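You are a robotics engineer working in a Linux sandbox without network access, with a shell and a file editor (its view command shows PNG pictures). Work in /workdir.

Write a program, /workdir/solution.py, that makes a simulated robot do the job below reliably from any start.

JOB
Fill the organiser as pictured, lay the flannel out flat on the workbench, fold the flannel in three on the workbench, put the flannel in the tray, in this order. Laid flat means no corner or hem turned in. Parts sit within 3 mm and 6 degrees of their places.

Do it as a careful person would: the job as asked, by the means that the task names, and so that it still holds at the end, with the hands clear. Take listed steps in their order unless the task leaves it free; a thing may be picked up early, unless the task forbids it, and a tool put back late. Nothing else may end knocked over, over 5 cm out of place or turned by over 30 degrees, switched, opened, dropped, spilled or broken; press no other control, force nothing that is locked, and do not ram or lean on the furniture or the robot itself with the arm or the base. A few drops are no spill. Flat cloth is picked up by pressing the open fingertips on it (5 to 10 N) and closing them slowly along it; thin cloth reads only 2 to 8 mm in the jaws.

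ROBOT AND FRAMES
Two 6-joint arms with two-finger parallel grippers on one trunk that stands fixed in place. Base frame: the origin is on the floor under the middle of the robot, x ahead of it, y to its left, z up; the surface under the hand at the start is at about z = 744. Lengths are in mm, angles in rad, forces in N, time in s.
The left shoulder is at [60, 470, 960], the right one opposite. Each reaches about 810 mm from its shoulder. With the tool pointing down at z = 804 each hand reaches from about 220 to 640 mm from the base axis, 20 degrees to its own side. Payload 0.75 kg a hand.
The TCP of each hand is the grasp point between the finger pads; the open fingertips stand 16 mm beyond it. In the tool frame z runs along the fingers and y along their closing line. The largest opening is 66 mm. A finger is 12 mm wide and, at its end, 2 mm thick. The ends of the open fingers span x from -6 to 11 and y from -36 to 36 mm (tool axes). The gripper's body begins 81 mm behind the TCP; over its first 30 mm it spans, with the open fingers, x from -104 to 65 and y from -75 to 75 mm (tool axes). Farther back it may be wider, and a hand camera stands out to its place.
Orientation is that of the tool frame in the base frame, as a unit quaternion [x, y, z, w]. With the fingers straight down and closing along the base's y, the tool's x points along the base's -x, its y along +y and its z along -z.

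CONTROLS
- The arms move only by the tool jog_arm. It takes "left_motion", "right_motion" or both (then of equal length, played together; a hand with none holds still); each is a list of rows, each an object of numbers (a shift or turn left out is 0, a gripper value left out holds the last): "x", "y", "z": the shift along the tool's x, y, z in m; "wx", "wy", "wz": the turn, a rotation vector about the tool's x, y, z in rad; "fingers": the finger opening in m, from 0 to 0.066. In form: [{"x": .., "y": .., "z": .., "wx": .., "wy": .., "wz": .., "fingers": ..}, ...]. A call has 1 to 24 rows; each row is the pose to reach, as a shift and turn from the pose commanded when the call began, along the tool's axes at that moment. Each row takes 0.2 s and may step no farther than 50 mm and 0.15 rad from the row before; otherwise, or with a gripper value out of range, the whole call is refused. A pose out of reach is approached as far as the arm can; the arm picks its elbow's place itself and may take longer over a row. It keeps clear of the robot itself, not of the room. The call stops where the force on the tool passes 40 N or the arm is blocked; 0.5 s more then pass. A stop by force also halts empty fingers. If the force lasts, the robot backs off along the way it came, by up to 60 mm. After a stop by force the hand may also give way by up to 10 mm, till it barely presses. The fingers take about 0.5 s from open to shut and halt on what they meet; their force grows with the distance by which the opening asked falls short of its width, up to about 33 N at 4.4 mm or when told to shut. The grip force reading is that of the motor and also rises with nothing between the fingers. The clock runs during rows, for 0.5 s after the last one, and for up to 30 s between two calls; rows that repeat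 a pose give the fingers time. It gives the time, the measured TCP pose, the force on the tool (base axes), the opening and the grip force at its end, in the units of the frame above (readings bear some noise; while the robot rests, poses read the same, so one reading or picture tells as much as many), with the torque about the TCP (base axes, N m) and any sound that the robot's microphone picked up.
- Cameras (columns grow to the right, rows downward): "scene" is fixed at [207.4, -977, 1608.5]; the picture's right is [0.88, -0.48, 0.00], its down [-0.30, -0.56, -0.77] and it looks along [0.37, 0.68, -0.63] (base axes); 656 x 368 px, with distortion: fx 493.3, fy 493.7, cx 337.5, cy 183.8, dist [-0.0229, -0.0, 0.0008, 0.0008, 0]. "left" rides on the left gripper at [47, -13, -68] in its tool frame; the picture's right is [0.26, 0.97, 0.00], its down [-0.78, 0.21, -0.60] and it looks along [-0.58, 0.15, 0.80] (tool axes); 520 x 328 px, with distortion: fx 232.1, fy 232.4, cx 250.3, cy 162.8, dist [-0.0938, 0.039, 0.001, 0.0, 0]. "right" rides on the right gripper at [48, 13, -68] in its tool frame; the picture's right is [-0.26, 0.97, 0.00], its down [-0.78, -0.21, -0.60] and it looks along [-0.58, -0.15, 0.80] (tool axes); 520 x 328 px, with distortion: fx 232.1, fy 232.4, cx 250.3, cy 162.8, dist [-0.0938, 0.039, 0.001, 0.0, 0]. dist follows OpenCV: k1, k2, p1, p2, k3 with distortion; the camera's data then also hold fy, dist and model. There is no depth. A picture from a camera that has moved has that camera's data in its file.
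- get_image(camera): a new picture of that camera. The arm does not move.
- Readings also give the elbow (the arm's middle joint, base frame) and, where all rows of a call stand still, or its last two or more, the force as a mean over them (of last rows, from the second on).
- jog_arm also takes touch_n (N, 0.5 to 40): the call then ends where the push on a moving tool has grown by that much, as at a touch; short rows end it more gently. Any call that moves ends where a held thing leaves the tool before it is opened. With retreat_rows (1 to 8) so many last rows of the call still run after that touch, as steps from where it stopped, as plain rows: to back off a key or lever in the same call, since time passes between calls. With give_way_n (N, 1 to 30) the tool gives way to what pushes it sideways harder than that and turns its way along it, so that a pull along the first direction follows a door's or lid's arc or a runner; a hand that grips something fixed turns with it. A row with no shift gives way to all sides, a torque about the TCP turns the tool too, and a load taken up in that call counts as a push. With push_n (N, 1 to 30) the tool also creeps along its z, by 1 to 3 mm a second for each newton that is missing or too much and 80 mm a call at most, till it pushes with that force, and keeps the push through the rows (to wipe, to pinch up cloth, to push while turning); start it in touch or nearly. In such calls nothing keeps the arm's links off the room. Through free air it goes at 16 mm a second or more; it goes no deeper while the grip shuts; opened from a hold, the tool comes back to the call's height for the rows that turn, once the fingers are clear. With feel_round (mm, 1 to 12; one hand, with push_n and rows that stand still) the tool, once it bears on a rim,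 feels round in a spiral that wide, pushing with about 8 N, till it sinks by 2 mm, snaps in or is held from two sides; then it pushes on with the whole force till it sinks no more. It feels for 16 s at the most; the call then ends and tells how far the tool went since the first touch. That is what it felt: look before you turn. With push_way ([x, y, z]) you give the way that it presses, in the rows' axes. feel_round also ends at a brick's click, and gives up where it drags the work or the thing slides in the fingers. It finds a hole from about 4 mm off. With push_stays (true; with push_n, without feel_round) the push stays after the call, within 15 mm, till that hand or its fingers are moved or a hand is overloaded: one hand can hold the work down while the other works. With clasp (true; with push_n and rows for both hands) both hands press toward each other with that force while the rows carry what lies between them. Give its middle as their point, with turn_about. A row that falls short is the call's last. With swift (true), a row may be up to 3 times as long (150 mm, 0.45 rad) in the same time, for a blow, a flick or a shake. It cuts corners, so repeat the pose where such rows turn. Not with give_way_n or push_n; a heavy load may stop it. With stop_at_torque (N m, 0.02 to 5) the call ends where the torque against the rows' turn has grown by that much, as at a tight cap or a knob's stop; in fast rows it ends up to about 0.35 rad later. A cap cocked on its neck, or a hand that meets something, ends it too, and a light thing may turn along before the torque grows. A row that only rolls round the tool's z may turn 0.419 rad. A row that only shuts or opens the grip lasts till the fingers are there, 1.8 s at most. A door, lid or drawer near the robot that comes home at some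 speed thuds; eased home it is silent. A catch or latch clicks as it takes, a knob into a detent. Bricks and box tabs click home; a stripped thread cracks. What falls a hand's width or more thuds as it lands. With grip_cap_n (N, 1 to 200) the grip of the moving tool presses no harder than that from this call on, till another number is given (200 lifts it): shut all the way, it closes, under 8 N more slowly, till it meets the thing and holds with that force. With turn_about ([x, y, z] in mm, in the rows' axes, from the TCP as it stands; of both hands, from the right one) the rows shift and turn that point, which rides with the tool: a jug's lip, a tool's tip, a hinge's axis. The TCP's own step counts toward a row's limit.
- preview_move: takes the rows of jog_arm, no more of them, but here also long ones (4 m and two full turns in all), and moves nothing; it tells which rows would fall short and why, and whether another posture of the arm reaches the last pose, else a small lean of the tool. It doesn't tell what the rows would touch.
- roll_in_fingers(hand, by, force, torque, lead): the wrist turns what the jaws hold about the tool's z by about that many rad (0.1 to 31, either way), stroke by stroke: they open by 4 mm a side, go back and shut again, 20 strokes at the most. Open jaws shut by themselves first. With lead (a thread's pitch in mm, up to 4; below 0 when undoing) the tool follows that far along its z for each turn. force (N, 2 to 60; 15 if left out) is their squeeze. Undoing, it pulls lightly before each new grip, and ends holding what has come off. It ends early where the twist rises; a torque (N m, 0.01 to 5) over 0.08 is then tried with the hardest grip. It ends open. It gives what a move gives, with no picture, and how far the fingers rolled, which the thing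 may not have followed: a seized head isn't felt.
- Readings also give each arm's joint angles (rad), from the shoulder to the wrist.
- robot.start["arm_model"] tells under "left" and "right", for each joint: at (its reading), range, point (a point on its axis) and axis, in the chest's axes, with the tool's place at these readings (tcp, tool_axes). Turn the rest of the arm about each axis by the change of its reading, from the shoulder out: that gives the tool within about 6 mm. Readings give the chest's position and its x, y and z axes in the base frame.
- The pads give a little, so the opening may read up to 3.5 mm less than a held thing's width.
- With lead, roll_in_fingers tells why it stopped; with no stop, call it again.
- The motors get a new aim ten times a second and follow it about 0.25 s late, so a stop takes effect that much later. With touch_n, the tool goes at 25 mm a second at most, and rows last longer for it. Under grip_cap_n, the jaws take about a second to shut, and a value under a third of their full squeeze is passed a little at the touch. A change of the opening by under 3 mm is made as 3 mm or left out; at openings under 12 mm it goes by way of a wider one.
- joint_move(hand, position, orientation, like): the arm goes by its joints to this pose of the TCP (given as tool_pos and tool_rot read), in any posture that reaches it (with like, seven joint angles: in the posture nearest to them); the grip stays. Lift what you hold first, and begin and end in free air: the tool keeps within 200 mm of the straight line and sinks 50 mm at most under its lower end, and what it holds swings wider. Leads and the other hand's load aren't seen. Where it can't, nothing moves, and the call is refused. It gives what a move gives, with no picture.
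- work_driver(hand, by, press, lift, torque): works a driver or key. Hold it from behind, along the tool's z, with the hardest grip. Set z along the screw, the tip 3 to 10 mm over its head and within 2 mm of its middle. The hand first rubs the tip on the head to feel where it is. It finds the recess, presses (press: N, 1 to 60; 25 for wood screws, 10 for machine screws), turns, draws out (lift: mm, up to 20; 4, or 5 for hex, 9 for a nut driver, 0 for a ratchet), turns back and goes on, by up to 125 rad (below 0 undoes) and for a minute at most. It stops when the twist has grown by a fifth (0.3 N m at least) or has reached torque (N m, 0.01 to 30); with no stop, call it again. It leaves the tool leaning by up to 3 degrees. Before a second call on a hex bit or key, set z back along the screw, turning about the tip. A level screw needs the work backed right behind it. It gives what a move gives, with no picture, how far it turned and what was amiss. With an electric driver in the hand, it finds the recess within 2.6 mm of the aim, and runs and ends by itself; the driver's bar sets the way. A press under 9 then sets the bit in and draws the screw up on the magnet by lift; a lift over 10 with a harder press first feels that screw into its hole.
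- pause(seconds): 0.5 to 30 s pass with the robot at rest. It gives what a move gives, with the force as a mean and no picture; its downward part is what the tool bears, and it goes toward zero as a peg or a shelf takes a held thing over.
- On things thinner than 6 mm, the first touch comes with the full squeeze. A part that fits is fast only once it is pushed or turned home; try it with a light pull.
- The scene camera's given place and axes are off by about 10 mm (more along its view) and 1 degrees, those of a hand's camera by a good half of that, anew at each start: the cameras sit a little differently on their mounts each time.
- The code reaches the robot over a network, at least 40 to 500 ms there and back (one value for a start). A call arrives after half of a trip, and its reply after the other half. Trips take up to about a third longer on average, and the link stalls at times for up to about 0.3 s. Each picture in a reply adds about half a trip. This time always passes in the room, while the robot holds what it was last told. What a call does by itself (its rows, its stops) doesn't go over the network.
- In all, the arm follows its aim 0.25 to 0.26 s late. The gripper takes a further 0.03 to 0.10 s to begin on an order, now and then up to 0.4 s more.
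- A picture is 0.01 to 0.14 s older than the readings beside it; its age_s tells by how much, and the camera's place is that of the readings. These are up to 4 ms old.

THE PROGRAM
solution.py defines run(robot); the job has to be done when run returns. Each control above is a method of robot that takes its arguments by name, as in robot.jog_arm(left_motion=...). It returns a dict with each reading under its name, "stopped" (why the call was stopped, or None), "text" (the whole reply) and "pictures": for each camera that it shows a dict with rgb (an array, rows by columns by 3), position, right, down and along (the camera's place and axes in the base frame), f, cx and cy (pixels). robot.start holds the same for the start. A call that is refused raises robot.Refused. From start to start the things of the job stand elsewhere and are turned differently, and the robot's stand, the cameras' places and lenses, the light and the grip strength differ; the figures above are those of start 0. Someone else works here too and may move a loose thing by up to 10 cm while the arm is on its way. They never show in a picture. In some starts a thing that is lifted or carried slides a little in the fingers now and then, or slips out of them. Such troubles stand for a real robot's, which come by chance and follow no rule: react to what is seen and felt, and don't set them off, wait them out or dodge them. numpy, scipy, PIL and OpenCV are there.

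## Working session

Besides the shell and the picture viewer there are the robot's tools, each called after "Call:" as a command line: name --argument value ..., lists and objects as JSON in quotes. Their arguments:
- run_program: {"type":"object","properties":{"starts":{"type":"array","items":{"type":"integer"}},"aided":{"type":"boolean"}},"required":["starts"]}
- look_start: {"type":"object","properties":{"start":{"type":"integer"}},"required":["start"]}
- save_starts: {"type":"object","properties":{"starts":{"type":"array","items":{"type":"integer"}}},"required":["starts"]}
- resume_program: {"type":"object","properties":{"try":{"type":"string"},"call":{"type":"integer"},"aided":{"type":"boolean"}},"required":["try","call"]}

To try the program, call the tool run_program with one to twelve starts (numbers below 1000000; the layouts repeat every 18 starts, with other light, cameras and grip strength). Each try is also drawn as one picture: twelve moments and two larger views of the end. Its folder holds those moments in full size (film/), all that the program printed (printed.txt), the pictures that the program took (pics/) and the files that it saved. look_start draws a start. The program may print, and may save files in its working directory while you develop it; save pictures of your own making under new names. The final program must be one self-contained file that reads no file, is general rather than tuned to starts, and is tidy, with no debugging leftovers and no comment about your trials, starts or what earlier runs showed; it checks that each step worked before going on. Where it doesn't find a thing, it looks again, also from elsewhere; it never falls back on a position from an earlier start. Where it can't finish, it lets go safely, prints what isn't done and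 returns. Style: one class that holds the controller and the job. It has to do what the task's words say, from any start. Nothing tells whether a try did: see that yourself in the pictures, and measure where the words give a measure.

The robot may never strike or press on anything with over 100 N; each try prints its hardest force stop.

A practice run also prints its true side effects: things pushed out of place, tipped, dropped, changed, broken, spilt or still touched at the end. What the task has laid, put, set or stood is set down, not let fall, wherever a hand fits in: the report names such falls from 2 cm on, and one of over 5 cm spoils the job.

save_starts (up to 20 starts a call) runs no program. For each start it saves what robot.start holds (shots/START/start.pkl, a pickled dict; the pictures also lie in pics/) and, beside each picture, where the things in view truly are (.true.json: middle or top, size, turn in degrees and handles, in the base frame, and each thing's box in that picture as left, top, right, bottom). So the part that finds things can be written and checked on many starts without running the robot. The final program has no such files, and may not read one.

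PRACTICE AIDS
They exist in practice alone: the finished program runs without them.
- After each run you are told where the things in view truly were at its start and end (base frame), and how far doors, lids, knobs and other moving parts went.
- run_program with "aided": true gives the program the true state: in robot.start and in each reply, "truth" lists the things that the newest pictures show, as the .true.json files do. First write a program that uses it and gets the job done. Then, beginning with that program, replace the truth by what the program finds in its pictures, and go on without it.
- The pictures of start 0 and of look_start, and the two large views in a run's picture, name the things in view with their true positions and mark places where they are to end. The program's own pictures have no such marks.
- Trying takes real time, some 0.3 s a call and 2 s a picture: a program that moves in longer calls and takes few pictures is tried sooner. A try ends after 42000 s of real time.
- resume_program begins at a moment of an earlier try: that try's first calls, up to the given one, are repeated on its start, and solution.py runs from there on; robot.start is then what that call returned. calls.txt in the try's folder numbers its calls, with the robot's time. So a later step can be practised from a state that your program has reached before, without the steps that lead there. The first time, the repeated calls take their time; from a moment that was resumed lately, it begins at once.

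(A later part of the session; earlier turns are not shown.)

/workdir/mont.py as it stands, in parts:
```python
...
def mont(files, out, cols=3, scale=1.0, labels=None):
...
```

Call:
run_program --starts '[180,199,218,237,256,275,294,313,332]' --aided false

```text
start 180: the program ran to its end; ended at 698 s after 392 calls; force stops 0; side effects: none; picture: runs/054_start180/film.png
truly, at the start (base frame, mm): cleanser bottle middle [405.0, 220.0, 795.0], turned -88.0 degrees; rose toner flask middle [407.0, 470.0, 760.0], turned -13.0 degrees; serum dropper bottle middle [331.0, 353.0, 790.0], turned -50.0 degrees; clay mask pot middle [322.0, 291.0, 774.0], turned -88.0 degrees; mask mixing cup middle [337.0, 188.0, 773.0], turned 34.0 degrees; eye balm pot middle [275.0, 372.0, 772.0], turned -168.0 degrees; flannel middle [488.0, 2.0, 761.0], its own corners [[511.0, -90.0, 746.0], [502.0, -19.0, 746.0], [525.0, 186.0, 754.0], [633.0, -32.0, 747.0]], 41% lying open; workbench top [641.0, -41.0, 743.0], turned -88.0 degrees; cloth tray top [488.0, -311.0, 747.0], turned -115.0 degrees; facial kit board middle [437.0, 296.0, 747.0], turned -88.0 degrees; facial organiser middle [532.0, 300.0, 764.0], turned -88.0 degrees; tray middle [488.0, -311.0, 753.0], turned -115.0 degrees; facial leaflet middle [764.0, 287.0, 876.0], turned -83.0 degrees
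truly, at the end (base frame, mm): cleanser bottle middle [560.0, 366.0, 805.0], turned -87.0 degrees; rose toner flask middle [563.0, 301.0, 803.0], turned -87.0 degrees; serum dropper bottle middle [566.0, 235.0, 800.0], turned -88.0 degrees; clay mask pot middle [500.0, 365.0, 784.0], turned -86.0 degrees; mask mixing cup middle [503.0, 298.0, 783.0], turned -152.0 degrees; eye balm pot middle [506.0, 232.0, 782.0], turned -89.0 degrees; flannel middle [490.0, -314.0, 756.0], its own corners [[617.0, -315.0, 756.0], [401.0, -213.0, 758.0], [358.0, -340.0, 754.0], [579.0, -427.0, 750.0]], 39% lying open; workbench top [641.0, -41.0, 743.0], turned -88.0 degrees; cloth tray top [488.0, -311.0, 747.0], turned -115.0 degrees; facial kit board middle [437.0, 296.0, 747.0], turned -88.0 degrees; tray middle [488.0, -311.0, 753.0], turned -115.0 degrees; facial organiser middle [532.0, 300.0, 764.0], turned -88.0 degrees
The job is done.

start 199: the program ran to its end; ended at 839 s after 433 calls; force stops 0; side effects: none; picture: runs/054_start199/film.png
truly, at the start (base frame, mm): cleanser bottle middle [361.0, 408.0, 786.0], turned -180.0 degrees; rose toner flask middle [303.0, 448.0, 784.0], turned -5.0 degrees; serum dropper bottle middle [351.0, 550.0, 747.0], turned -175.0 degrees; clay mask pot middle [282.0, 377.0, 765.0], turned -84.0 degrees; mask mixing cup middle [265.0, 289.0, 763.0], turned -88.0 degrees; eye balm pot middle [244.0, 469.0, 763.0], turned 108.0 degrees; flannel middle [467.0, 99.0, 751.0], its own corners [[495.0, 8.0, 737.0], [482.0, 79.0, 737.0], [492.0, 285.0, 745.0], [614.0, 74.0, 738.0]], 41% lying open; workbench top [622.0, 66.0, 734.0], turned -84.0 degrees; facial kit board middle [397.0, 389.0, 738.0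], turned -84.0 degrees; facial organiser middle [491.0, 399.0, 755.0], turned -84.0 degrees; tray middle [507.0, -285.0, 744.0], turned -109.0 degrees; facial leaflet middle [730.0, 348.0, 866.0], turned -97.0 degrees
truly, at the end (base frame, mm): cleanser bottle middle [515.0, 468.0, 796.0], turned -82.0 degrees; rose toner flask middle [521.0, 402.0, 794.0], turned -82.0 degrees; serum dropper bottle middle [529.0, 336.0, 791.0], turned -83.0 degrees; clay mask pot middle [454.0, 461.0, 775.0], turned -82.0 degrees; mask mixing cup middle [462.0, 395.0, 773.0], turned 160.0 degrees; eye balm pot middle [469.0, 330.0, 773.0], turned -82.0 degrees; flannel middle [503.0, -294.0, 749.0], its own corners [[625.0, -266.0, 751.0], [394.0, -244.0, 747.0], [380.0, -285.0, 758.0], [617.0, -302.0, 773.0]], 32% lying open; workbench top [622.0, 66.0, 734.0], turned -84.0 degrees; cloth tray top [507.0, -285.0, 738.0], turned -109.0 degrees; facial kit board middle [397.0, 389.0, 738.0], turned -84.0 degrees; facial organiser middle [491.0, 399.0, 755.0], turned -84.0 degrees; tray middle [507.0, -285.0, 744.0], turned -109.0 degrees
The job is done.

start 218: the program ran to its end; ended at 802 s after 440 calls; force stops 0; side effects: none; picture: runs/054_start218/film.png
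truly, at the start (base frame, mm): cleanser bottle middle [374.0, 284.0, 801.0], turned -83.0 degrees; rose toner flask middle [338.0, 528.0, 766.0], turned 39.0 degrees; serum dropper bottle middle [285.0, 444.0, 796.0], turned -179.0 degrees; clay mask pot middle [256.0, 341.0, 780.0], turned -175.0 degrees; mask mixing cup middle [294.0, 271.0, 779.0], turned -83.0 degrees; eye balm pot middle [229.0, 430.0, 778.0], turned 50.0 degrees; flannel middle [473.0, 73.0, 767.0], its own corners [[503.0, -17.0, 753.0], [489.0, 53.0, 752.0], [496.0, 259.0, 760.0], [621.0, 51.0, 753.0]], 41% lying open; workbench top [630.0, 43.0, 749.0], turned -83.0 degrees; cloth tray top [486.0, -319.0, 753.0], turned -64.0 degrees; facial kit board middle [399.0, 362.0, 753.0], turned -83.0 degrees; facial organiser middle [493.0, 374.0, 770.0], turned -83.0 degrees; tray middle [486.0, -319.0, 759.0], turned -64.0 degrees; facial leaflet middle [768.0, 316.0, 882.0], turned -82.0 degrees
truly, at the end (base frame, mm): cleanser bottle middle [516.0, 443.0, 811.0], turned -83.0 degrees; rose toner flask middle [524.0, 377.0, 809.0], turned 99.0 degrees; serum dropper bottle middle [532.0, 312.0, 806.0], turned -82.0 degrees; clay mask pot middle [457.0, 435.0, 790.0], turned -83.0 degrees; mask mixing cup middle [465.0, 370.0, 789.0], turned 72.0 degrees; eye balm pot middle [473.0, 304.0, 788.0], turned -81.0 degrees; flannel middle [482.0, -326.0, 763.0], its own corners [[386.0, -414.0, 767.0], [612.0, -331.0, 764.0], [578.0, -224.0, 772.0], [356.0, -299.0, 767.0]], 35% lying open; workbench top [630.0, 43.0, 749.0], turned -83.0 degrees; cloth tray top [486.0, -319.0, 753.0], turned -64.0 degrees; facial kit board middle [399.0, 362.0, 753.0], turned -83.0 degrees; facial organiser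 middle [494.0, 374.0, 770.0], turned -83.0 degrees; tray middle [486.0, -319.0, 759.0], turned -64.0 degrees
The job is done.

start 237: the program ran to its end; ended at 883 s after 450 calls; force stops 0; side effects: none; picture: runs/054_start237/film.png
truly, at the start (base frame, mm): cleanser bottle middle [295.0, 541.0, 752.0], turned -2.0 degrees; rose toner flask middle [401.0, 408.0, 783.0], turned 92.0 degrees; serum dropper bottle middle [404.0, 356.0, 780.0], turned -91.0 degrees; clay mask pot middle [302.0, 387.0, 764.0], turned 64.0 degrees; mask mixing cup middle [323.0, 280.0, 763.0], turned -91.0 degrees; eye balm pot middle [419.0, 475.0, 762.0], turned 80.0 degrees; flannel middle [471.0, 59.0, 751.0], its own corners [[488.0, -34.0, 736.0], [484.0, 37.0, 736.0], [520.0, 240.0, 744.0], [614.0, 16.0, 737.0]], 41% lying open; workbench top [622.0, 6.0, 733.0], turned -91.0 degrees; cloth tray top [449.0, -324.0, 737.0], turned -108.0 degrees; facial kit board middle [439.0, 356.0, 737.0], turned -91.0 degrees; facial organiser middle [534.0, 354.0, 754.0], turned -91.0 degrees; tray middle [449.0, -324.0, 743.0], turned -108.0 degrees
truly, at the end (base frame, mm): cleanser bottle middle [568.0, 418.0, 795.0], turned -91.0 degrees; rose toner flask middle [565.0, 352.0, 793.0], turned 91.0 degrees; serum dropper bottle middle [563.0, 287.0, 790.0], turned -93.0 degrees; clay mask pot middle [508.0, 420.0, 774.0], turned -91.0 degrees; mask mixing cup middle [505.0, 354.0, 773.0], turned 114.0 degrees; flannel middle [449.0, -317.0, 748.0], its own corners [[317.0, -311.0, 754.0], [537.0, -402.0, 747.0], [582.0, -302.0, 761.0], [394.0, -226.0, 757.0]], 34% lying open; workbench top [622.0, 6.0, 733.0], turned -91.0 degrees; cloth tray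 top [449.0, -324.0, 737.0], turned -108.0 degrees; facial kit board middle [440.0, 356.0, 737.0], turned -91.0 degrees; tray middle [449.0, -324.0, 743.0], turned -108.0 degrees; facial organiser middle [535.0, 353.0, 754.0], turned -91.0 degrees
The job is done.

start 256: the program ran to its end; ended at 724 s after 371 calls; force stops 0; side effects: none; picture: runs/054_start256/film.png
truly, at the start (base frame, mm): cleanser bottle middle [408.0, 319.0, 783.0], turned -91.0 degrees; rose toner flask middle [411.0, 468.0, 781.0], turned -91.0 degrees; serum dropper bottle middle [288.0, 482.0, 778.0], turned -61.0 degrees; clay mask pot middle [345.0, 393.0, 762.0], turned 2.0 degrees; mask mixing cup middle [297.0, 298.0, 761.0], turned -156.0 degrees; eye balm pot middle [338.0, 501.0, 760.0], turned -177.0 degrees; flannel middle [476.0, 96.0, 749.0], its own corners [[493.0, 3.0, 734.0], [489.0, 74.0, 734.0], [525.0, 277.0, 742.0], [619.0, 53.0, 736.0]], 41% lying open; workbench top [626.0, 43.0, 732.0], turned -91.0 degrees; cloth tray top [432.0, -193.0, 735.0], turned -103.0 degrees; tray middle [432.0, -193.0, 741.0], turned -103.0 degrees; facial kit board middle [444.0, 393.0, 735.0], turned -91.0 degrees; facial organiser middle [539.0, 390.0, 752.0], turned -91.0 degrees; facial leaflet middle [760.0, 294.0, 864.0], turned -91.0 degrees
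truly, at the end (base frame, mm): cleanser bottle middle [571.0, 456.0, 793.0], turned -91.0 degrees; rose toner flask middle [570.0, 390.0, 791.0], turned -90.0 degrees; serum dropper bottle middle [569.0, 324.0, 788.0], turned -91.0 degrees; clay mask pot middle [512.0, 457.0, 772.0], turned -92.0 degrees; mask mixing cup middle [510.0, 391.0, 771.0], turned 13.0 degrees; eye balm pot middle [508.0, 325.0, 770.0], turned -90.0 degrees; flannel middle [438.0, -209.0, 745.0], its own corners [[577.0, -201.0, 738.0], [345.0, -135.0, 744.0], [312.0, -262.0, 764.0], [553.0, -276.0, 752.0]], 37% lying open; workbench top [626.0, 43.0, 732.0], turned -91.0 degrees; cloth tray top [432.0, -193.0, 735.0], turned -103.0 degrees; facial kit board middle [444.0, 393.0, 735.0], turned -91.0 degrees; facial organiser middle [539.0, 390.0, 752.0], turned -91.0 degrees; tray middle [432.0, -193.0, 741.0], turned -103.0 degrees
The job is done.

start 275: the program ran to its end; ended at 826 s after 404 calls; force stops 0; side effects: none; picture: runs/054_start275/film.png
truly, at the start (base frame, mm): cleanser bottle middle [415.0, 384.0, 790.0], turned -91.0 degrees; rose toner flask middle [418.0, 534.0, 788.0], turned -91.0 degrees; serum dropper bottle middle [417.0, 459.0, 785.0], turned -91.0 degrees; clay mask pot middle [350.0, 478.0, 769.0], turned -38.0 degrees; mask mixing cup middle [298.0, 354.0, 767.0], turned -63.0 degrees; eye balm pot middle [304.0, 581.0, 767.0], turned -21.0 degrees; flannel middle [484.0, 162.0, 755.0], its own corners [[501.0, 68.0, 741.0], [497.0, 140.0, 740.0], [533.0, 343.0, 749.0], [627.0, 119.0, 742.0]], 41% lying open; workbench top [634.0, 109.0, 738.0], turned -91.0 degrees; cloth tray top [427.0, -93.0, 742.0], turned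 -84.0 degrees; tray middle [427.0, -93.0, 748.0], turned -84.0 degrees; facial kit board middle [452.0, 458.0, 742.0], turned -91.0 degrees; facial organiser middle [547.0, 456.0, 759.0], turned -91.0 degrees; facial leaflet middle [763.0, 417.0, 870.0], turned -86.0 degrees
truly, at the end (base frame, mm): cleanser bottle middle [579.0, 522.0, 800.0], turned -90.0 degrees; rose toner flask middle [577.0, 455.0, 798.0], turned -90.0 degrees; serum dropper bottle middle [575.0, 389.0, 795.0], turned -92.0 degrees; clay mask pot middle [519.0, 523.0, 779.0], turned -90.0 degrees; mask mixing cup middle [518.0, 457.0, 777.0], turned 142.0 degrees; eye balm pot middle [516.0, 390.0, 777.0], turned -94.0 degrees; flannel middle [424.0, -92.0, 752.0], its own corners [[533.0, -28.0, 754.0], [293.0, -59.0, 758.0], [321.0, -166.0, 762.0], [558.0, -140.0, 756.0]], 36% lying open; workbench top [634.0, 109.0, 738.0], turned -91.0 degrees; cloth tray top [427.0, -93.0, 742.0], turned -84.0 degrees; facial kit board middle [452.0, 458.0, 742.0], turned -91.0 degrees; facial organiser middle [547.0, 456.0, 759.0], turned -91.0 degrees
The job is done.

start 294: the program ran to its end; ended at 792 s after 396 calls; force stops 0; side effects: none; picture: runs/054_start294/film.png
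truly, at the start (base frame, mm): cleanser bottle middle [375.0, 282.0, 797.0], turned -83.0 degrees; rose toner flask middle [355.0, 455.0, 795.0], turned -119.0 degrees; serum dropper bottle middle [334.0, 392.0, 792.0], turned 1.0 degrees; clay mask pot middle [266.0, 373.0, 776.0], turned -51.0 degrees; mask mixing cup middle [307.0, 215.0, 771.0], turned -172.0 degrees; eye balm pot middle [288.0, 444.0, 774.0], turned 99.0 degrees; flannel middle [474.0, 71.0, 762.0], its own corners [[504.0, -19.0, 748.0], [490.0, 51.0, 748.0], [497.0, 257.0, 756.0], [622.0, 49.0, 749.0]], 41% lying open; workbench top [630.0, 41.0, 745.0], turned -83.0 degrees; cloth tray top [472.0, -188.0, 749.0], turned -106.0 degrees; tray middle [472.0, -188.0, 755.0], turned -106.0 degrees; facial kit board middle [400.0, 360.0, 749.0], turned -83.0 degrees; facial organiser middle [495.0, 372.0, 766.0], turned -83.0 degrees
truly, at the end (base frame, mm): cleanser bottle middle [517.0, 440.0, 807.0], turned -82.0 degrees; rose toner flask middle [525.0, 375.0, 805.0], turned -82.0 degrees; serum dropper bottle middle [534.0, 309.0, 802.0], turned -84.0 degrees; clay mask pot middle [458.0, 434.0, 786.0], turned -83.0 degrees; mask mixing cup middle [466.0, 368.0, 784.0], turned -21.0 degrees; eye balm pot middle [473.0, 303.0, 784.0], turned -80.0 degrees; flannel middle [480.0, -207.0, 758.0], its own corners [[613.0, -203.0, 762.0], [383.0, -125.0, 759.0], [347.0, -228.0, 770.0], [555.0, -307.0, 758.0]], 35% lying open; workbench top [630.0, 41.0, 745.0], turned -83.0 degrees; cloth tray top [476.0, -210.0, 749.0], turned -107.0 degrees; facial kit board middle [401.0, 360.0, 749.0], turned -83.0 degrees; facial organiser middle [495.0, 372.0, 766.0], turned -83.0 degrees; tray middle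 [476.0, -210.0, 755.0], turned -107.0 degrees
The job is done.

start 313: the program ran to its end; ended at 741 s after 404 calls; force stops 0; side effects: none; picture: runs/054_start313/film.png
truly, at the start (base frame, mm): cleanser bottle middle [398.0, 315.0, 783.0], turned -89.0 degrees; rose toner flask middle [396.0, 465.0, 781.0], turned -89.0 degrees; serum dropper bottle middle [289.0, 447.0, 778.0], turned 126.0 degrees; clay mask pot middle [317.0, 389.0, 762.0], turned -89.0 degrees; mask mixing cup middle [286.0, 311.0, 760.0], turned -119.0 degrees; eye balm pot middle [321.0, 500.0, 760.0], turned 107.0 degrees; flannel middle [475.0, 96.0, 748.0], its own corners [[495.0, 3.0, 734.0], [488.0, 74.0, 734.0], [517.0, 278.0, 742.0], [619.0, 58.0, 735.0]], 41% lying open; workbench top [627.0, 48.0, 731.0], turned -89.0 degrees; cloth tray top [450.0, -217.0, 735.0], turned -94.0 degrees; facial kit board middle [432.0, 391.0, 735.0], turned -89.0 degrees; facial organiser middle [527.0, 392.0, 752.0], turned -89.0 degrees; tray middle [450.0, -217.0, 741.0], turned -94.0 degrees
truly, at the end (base frame, mm): cleanser bottle middle [558.0, 458.0, 793.0], turned -89.0 degrees; rose toner flask middle [558.0, 392.0, 791.0], turned -87.0 degrees; clay mask pot middle [498.0, 457.0, 772.0], turned -87.0 degrees; mask mixing cup middle [498.0, 391.0, 770.0], turned 104.0 degrees; eye balm pot middle [499.0, 325.0, 770.0], turned -91.0 degrees; flannel middle [456.0, -228.0, 745.0], its own corners [[573.0, -171.0, 749.0], [334.0, -196.0, 744.0], [339.0, -295.0, 765.0], [579.0, -288.0, 759.0]], 36% lying open; workbench top [627.0, 48.0, 731.0], turned -89.0 degrees; cloth tray top [450.0, -217.0, 735.0], turned -94.0 degrees; facial kit board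 middle [433.0, 391.0, 735.0], turned -89.0 degrees; facial organiser middle [528.0, 392.0, 752.0], turned -89.0 degrees; tray middle [450.0, -217.0, 741.0], turned -94.0 degrees
The job is done.

start 332: the program ran to its end; ended at 923 s after 470 calls; force stops 0; side effects: none; picture: runs/054_start332/film.png
truly, at the start (base frame, mm): cleanser bottle middle [470.0, 286.0, 795.0], turned -91.0 degrees; rose toner flask middle [450.0, 542.0, 760.0], turned -70.0 degrees; serum dropper bottle middle [471.0, 361.0, 790.0], turned -91.0 degrees; clay mask pot middle [388.0, 404.0, 774.0], turned -174.0 degrees; mask mixing cup middle [392.0, 248.0, 772.0], turned -46.0 degrees; eye balm pot middle [362.0, 468.0, 772.0], turned -178.0 degrees; flannel middle [541.0, 64.0, 760.0], its own corners [[558.0, -30.0, 746.0], [553.0, 42.0, 746.0], [588.0, 245.0, 754.0], [684.0, 22.0, 747.0]], 41% lying open; workbench top [691.0, 12.0, 743.0], turned -91.0 degrees; cloth tray top [489.0, -199.0, 747.0], turned -96.0 degrees; tray middle [489.0, -199.0, 753.0], turned -96.0 degrees; facial kit board middle [506.0, 360.0, 747.0], turned -91.0 degrees; facial organiser middle [601.0, 359.0, 764.0], turned -91.0 degrees
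truly, at the end (base frame, mm): cleanser bottle middle [634.0, 424.0, 805.0], turned -88.0 degrees; rose toner flask middle [633.0, 359.0, 803.0], turned -90.0 degrees; serum dropper bottle middle [631.0, 292.0, 800.0], turned -92.0 degrees; clay mask pot middle [574.0, 425.0, 784.0], turned -88.0 degrees; mask mixing cup middle [572.0, 359.0, 782.0], turned 114.0 degrees; eye balm pot middle [571.0, 293.0, 782.0], turned -91.0 degrees; flannel middle [496.0, -203.0, 756.0], its own corners [[624.0, -173.0, 758.0], [384.0, -144.0, 758.0], [361.0, -238.0, 767.0], [599.0, -283.0, 760.0]], 37% lying open; workbench top [691.0, 12.0, 743.0], turned -91.0 degrees; cloth tray top [489.0, -199.0, 747.0], turned -96.0 degrees; facial kit board middle [506.0, 360.0, 747.0], turned -91.0 degrees; facial organiser middle [602.0, 359.0, 764.0], turned -91.0 degrees; tray middle [489.0, -199.0, 753.0], turned -96.0 degrees
The job is done.
```

View /workdir/runs/054_start199/film.png

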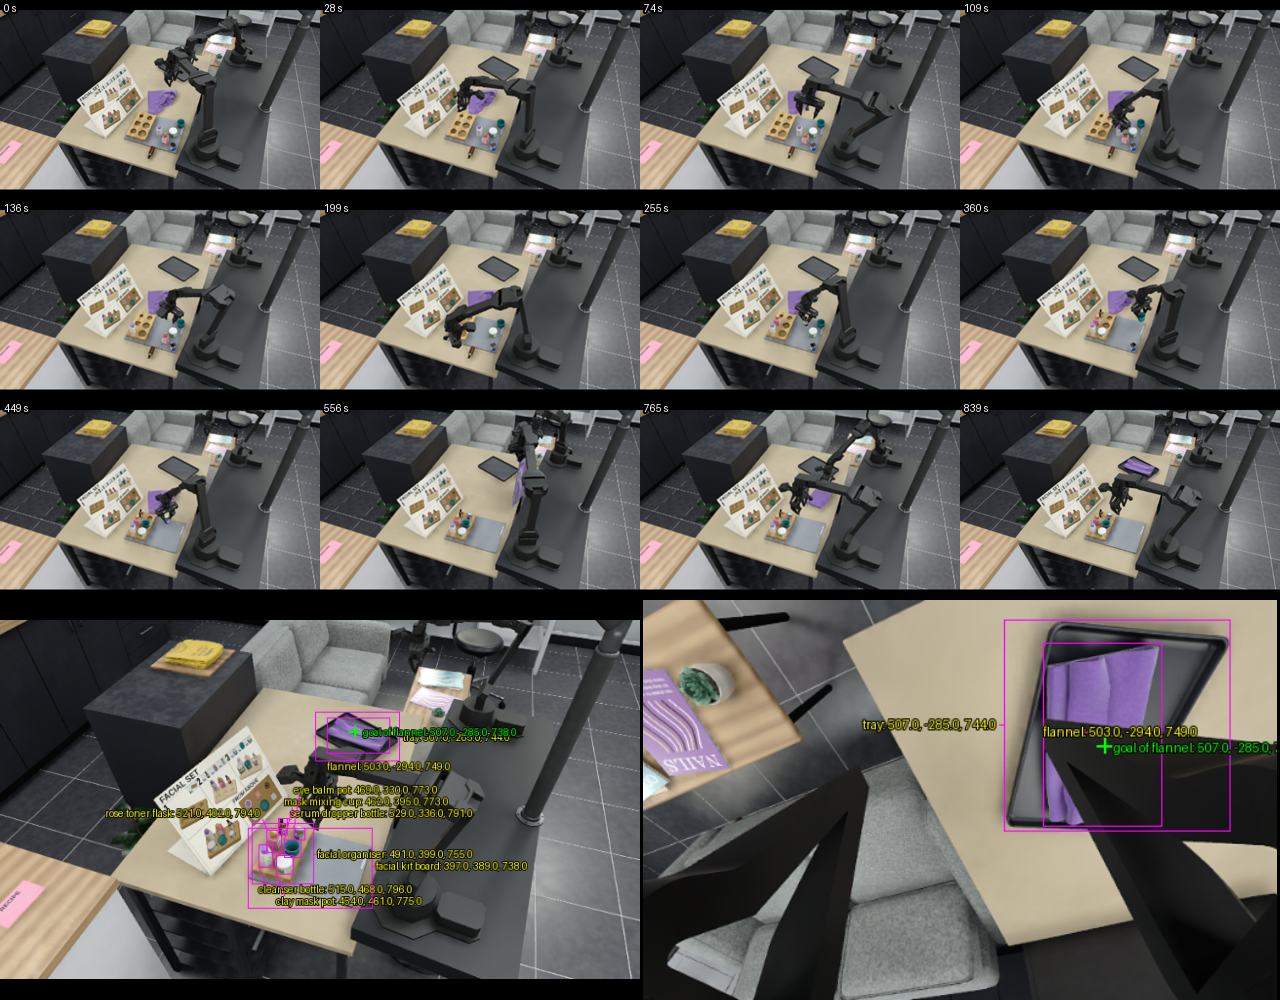

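```bash
cd /workdir && ls runs/054_start199 runs/054_start199/film; ls runs/054_start199/pics | wc -l; ls runs/054_start199/pics | tail -30; cat mont.py; tail -5 runs/054_start199/calls.txt | cut -c1-250
```

```text
runs/054_start199:
calls.txt
film
film.png
pics
printed.txt
solution.py

runs/054_start199/film:
00_0s.png
01_28s.png
02_74s.png
03_109s.png
04_136s.png
05_199s.png
06_255s.png
07_360s.png
08_449s.png
09_556s.png
10_765s.png
11_839s.png
236
436_left.json
436_left.png
438_left.json
438_left.png
440_left.json
440_left.png
442_left.json
442_left.png
445_right.json
445_right.png
447_right.json
447_right.png
449_right.json
449_right.png
459_right.json
459_right.png
469_right.json
469_right.png
471_right.json
471_right.png
473_right.json
473_right.png
475_right.json
475_right.png
477_right.json
477_right.png
479_right.json
479_right.png
481_right.json
481_right.png
import sys, cv2, numpy as np
def mont(files, out, cols=3, scale=1.0, labels=None):
    ims=[cv2.imread(f) if isinstance(f,str) else f for f in files]
    ims=[cv2.resize(i,None,fx=scale,fy=scale,interpolation=cv2.INTER_CUBIC if scale>1 else cv2.INTER_AREA) for i in ims]
    h=max(i.shape[0] for i in ims); w=max(i.shape[1] for i in ims)
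    rows=(len(ims)+cols-1)//cols
    M=np.zeros((rows*h,cols*w,3),np.uint8)
    for k,i in enumerate(ims):
        r,c=divmod(k,cols)
        M[r*h:r*h+i.shape[0],c*w:c*w+i.shape[1]]=i
        if labels: cv2.putText(M,str(labels[k]),(c*w+4,r*h+16),0,0.5,(0,255,255),1)
    cv2.imwrite(out,M)
if __name__=='__main__':
    out=sys.argv[1]; cols=int(sys.argv[2]); scale=float(sys.argv[3]); fs=sys.argv[4:]
    mont(fs,out,cols,scale,['/'.join(f.split('/')[-3:]) for f in fs])
429 828.4 s jog_arm
430 828.6 s get_image
431 833.8 s jog_arm
432 834.0 s get_image
433 838.7 s jog_arm
```

```bash
cd /workdir && cat > fl.py <<'E'
"""fl.py RUNDIR [n]: montage of the last n pictures of a try"""
import sys,glob
from mont import mont
d=sys.argv[1]; n=int(sys.argv[2]) if len(sys.argv)>2 else 36
fs=sorted(glob.glob(f'runs/{d}/pics/*.png'))[-n:]
mont(fs,'tmp/fl.png',6,0.55,[f.split('/')[-1][:-4] for f in fs])
E
python3 fl.py 054_start199 42
```

```text
(no output)
```

View /workdir/tmp/fl.png

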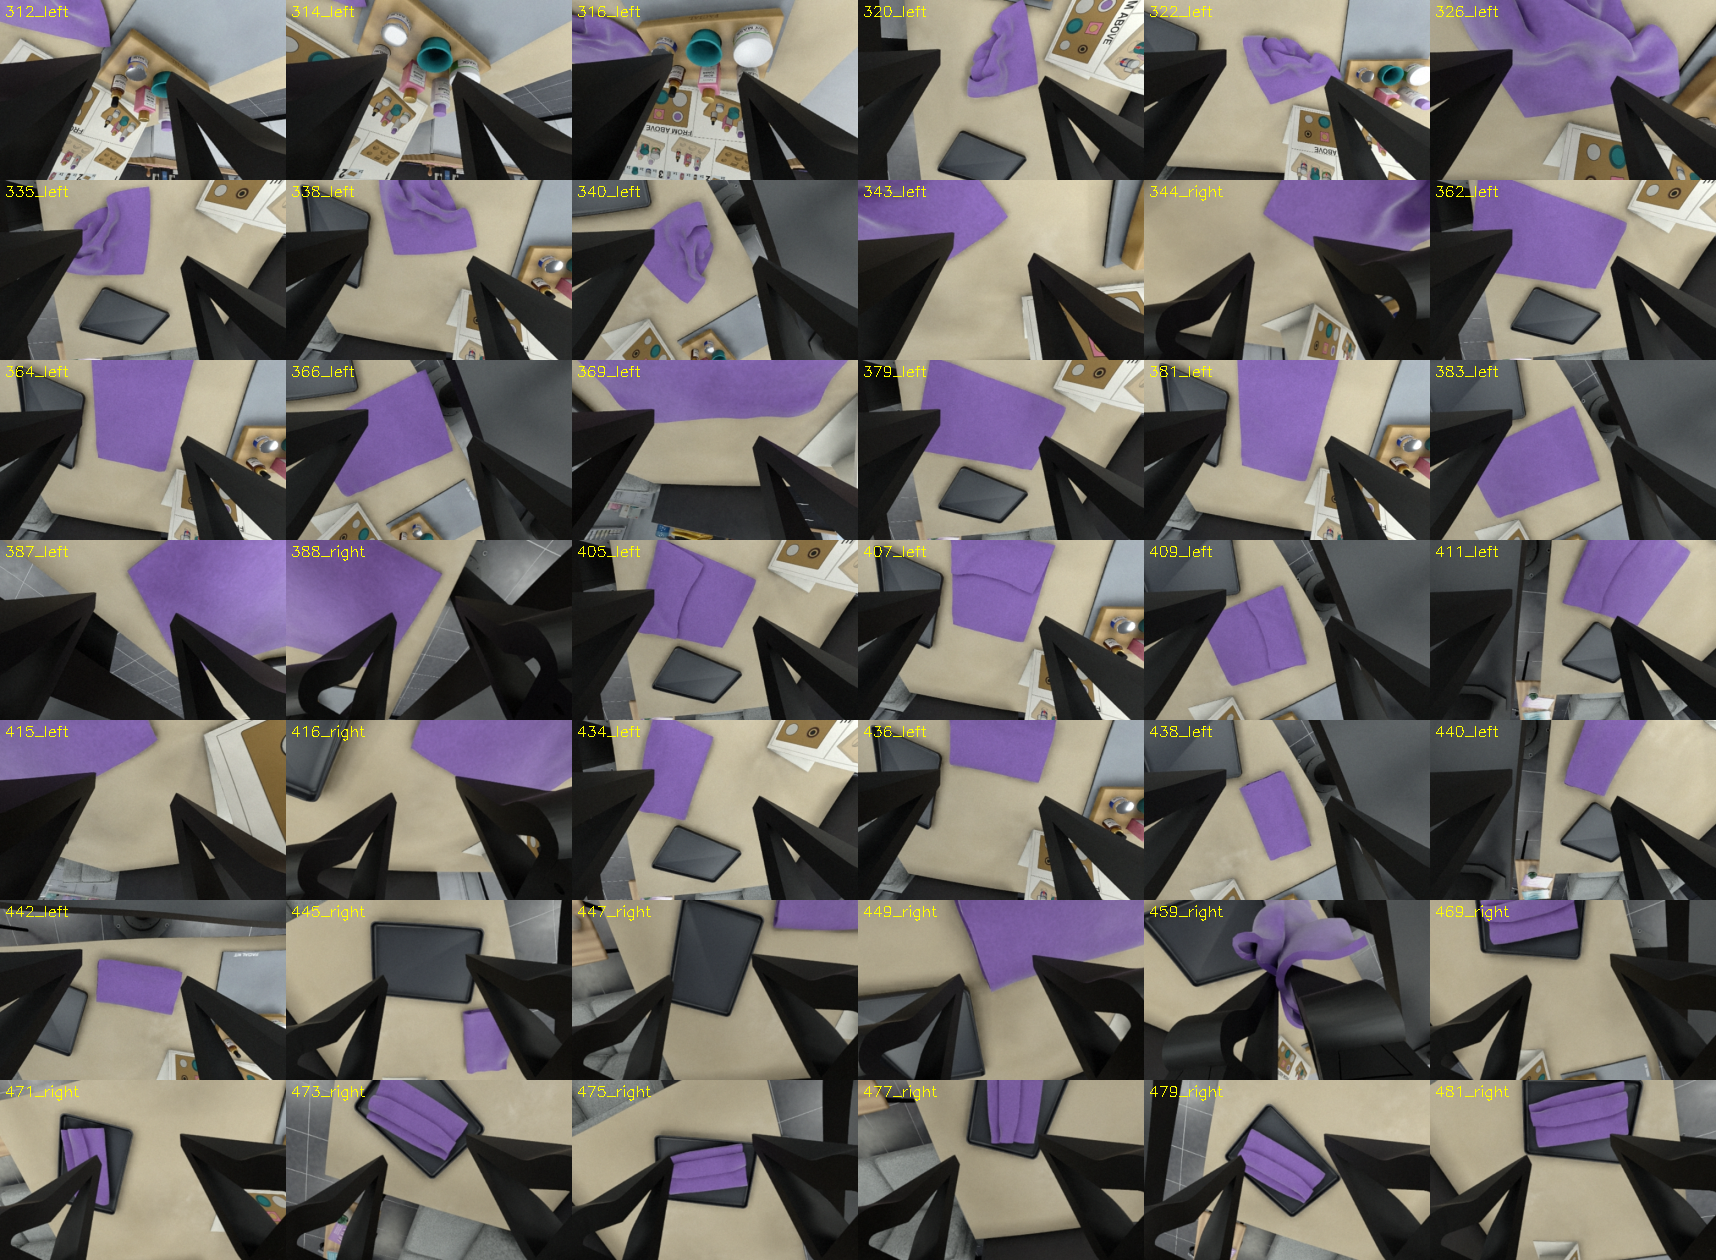

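```bash
cd /workdir && python3 - <<'E'
import cv2
from mont import mont
d='runs/054_start199/pics/'
ims=[cv2.imread(d+'481_right.png')[0:170,150:420],cv2.imread(d+'473_right.png')[0:190,100:370],cv2.imread(d+'479_right.png')[60:250,100:370],cv2.imread(d+'475_right.png')[70:260,120:390],cv2.imread(d+'459_right.png')[0:260,130:450]]
mont(ims,'tmp/fl.png',3,2.0)
E
```

```text
(no output)
```

View /workdir/tmp/fl.png

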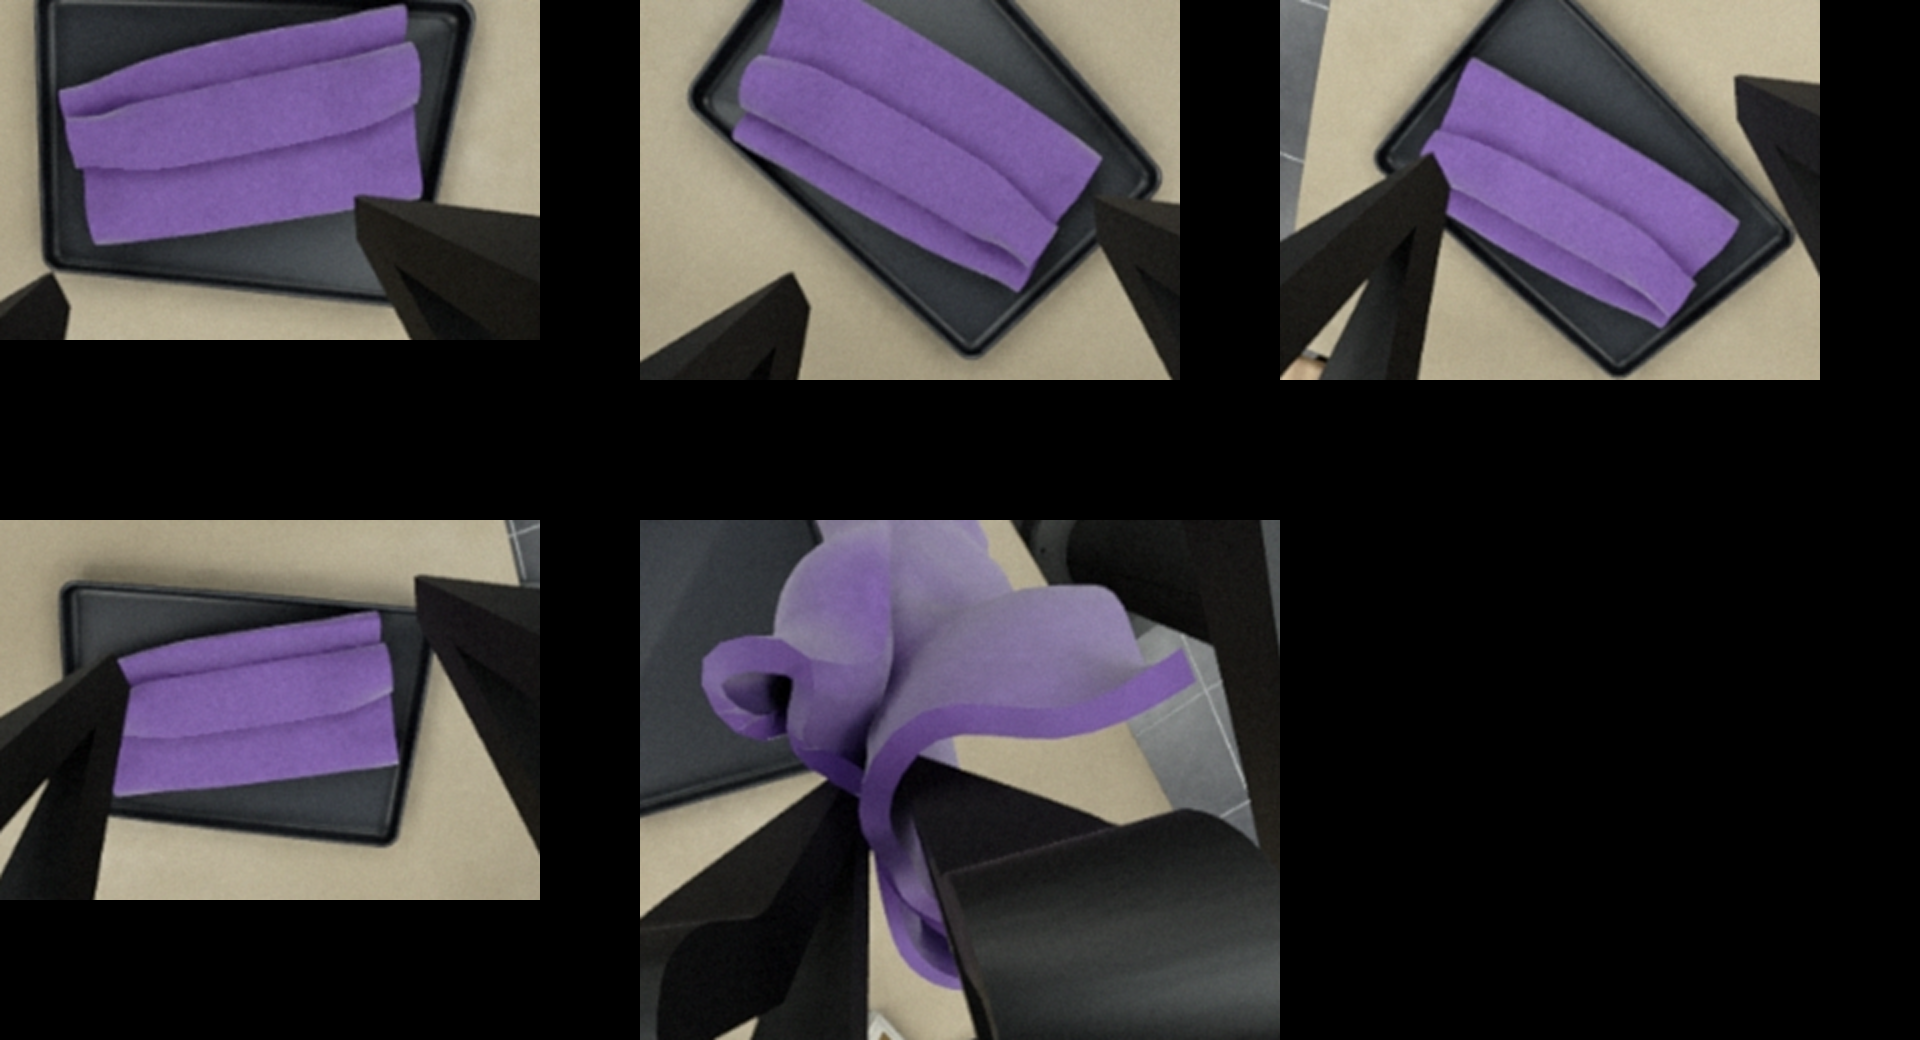

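```bash
cd /workdir && cat > tr.py <<'E'
"""tr.py RUN...: per try the hanging picture and the best picture of the flannel in the tray"""
import sys,glob,cv2,numpy as np
from mont import mont
def purple(im):
    b,g,r=[im[...,k].astype(float) for k in range(3)]
    return ((b>g*1.3)&(r>g*1.1)&(b>60)).astype(np.uint8)
ims=[];labs=[]
hang='-h' in sys.argv
for run in [a for a in sys.argv[1:] if a[0]!='-']:
    for d in sorted(glob.glob(f'runs/{run}*'),key=lambda d:int(d.split('start')[1].split('_')[0])):
        fs=sorted(glob.glob(d+'/pics/*_right.png'),key=lambda f:int(f.split('/')[-1].split('_')[0]))
        tail=[];h=None
        for f in fs[::-1]:
            im=cv2.imread(f);m=purple(im)
            if m.mean()>0.14 or (im[250:320,230:280].mean()<60 and im[200:240,200:300].mean()<70 and m[100:170,200:300].mean()>0.3): h=im;break
            tail.append((im,m))
        if not tail: continue
        def score(t):
            im,m=t
            dark=cv2.dilate((im.max(2)<40).astype(np.uint8),np.ones((3,3)))
            return m.sum()-300*(m[0].sum()+m[-1].sum()+m[:,0].sum()+m[:,-1].sum())-60*m[140:].sum()*0.01
        im,m=max(tail,key=score)
        ys,xs=np.nonzero(m)
        if not len(xs): continue
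        cx,cy=int(np.clip(xs.mean(),130,390)),int(np.clip(ys.mean(),100,228))
        ims.append(im[cy-100:cy+100,cx-130:cx+130]);labs.append(d[5:])
        if hang: ims.append(cv2.resize(h[:260,110:448],(260,200)) if h is not None else ims[-1]*0);labs.append('')
mont(ims,'tmp/fl.png',6,1.15,labs)
E
python3 tr.py 054 053 -h
```

```text
/workdir/tr.py:21: RuntimeWarning: overflow encountered in scalar subtract
  return m.sum()-300*(m[0].sum()+m[-1].sum()+m[:,0].sum()+m[:,-1].sum())-60*m[140:].sum()*0.01
```

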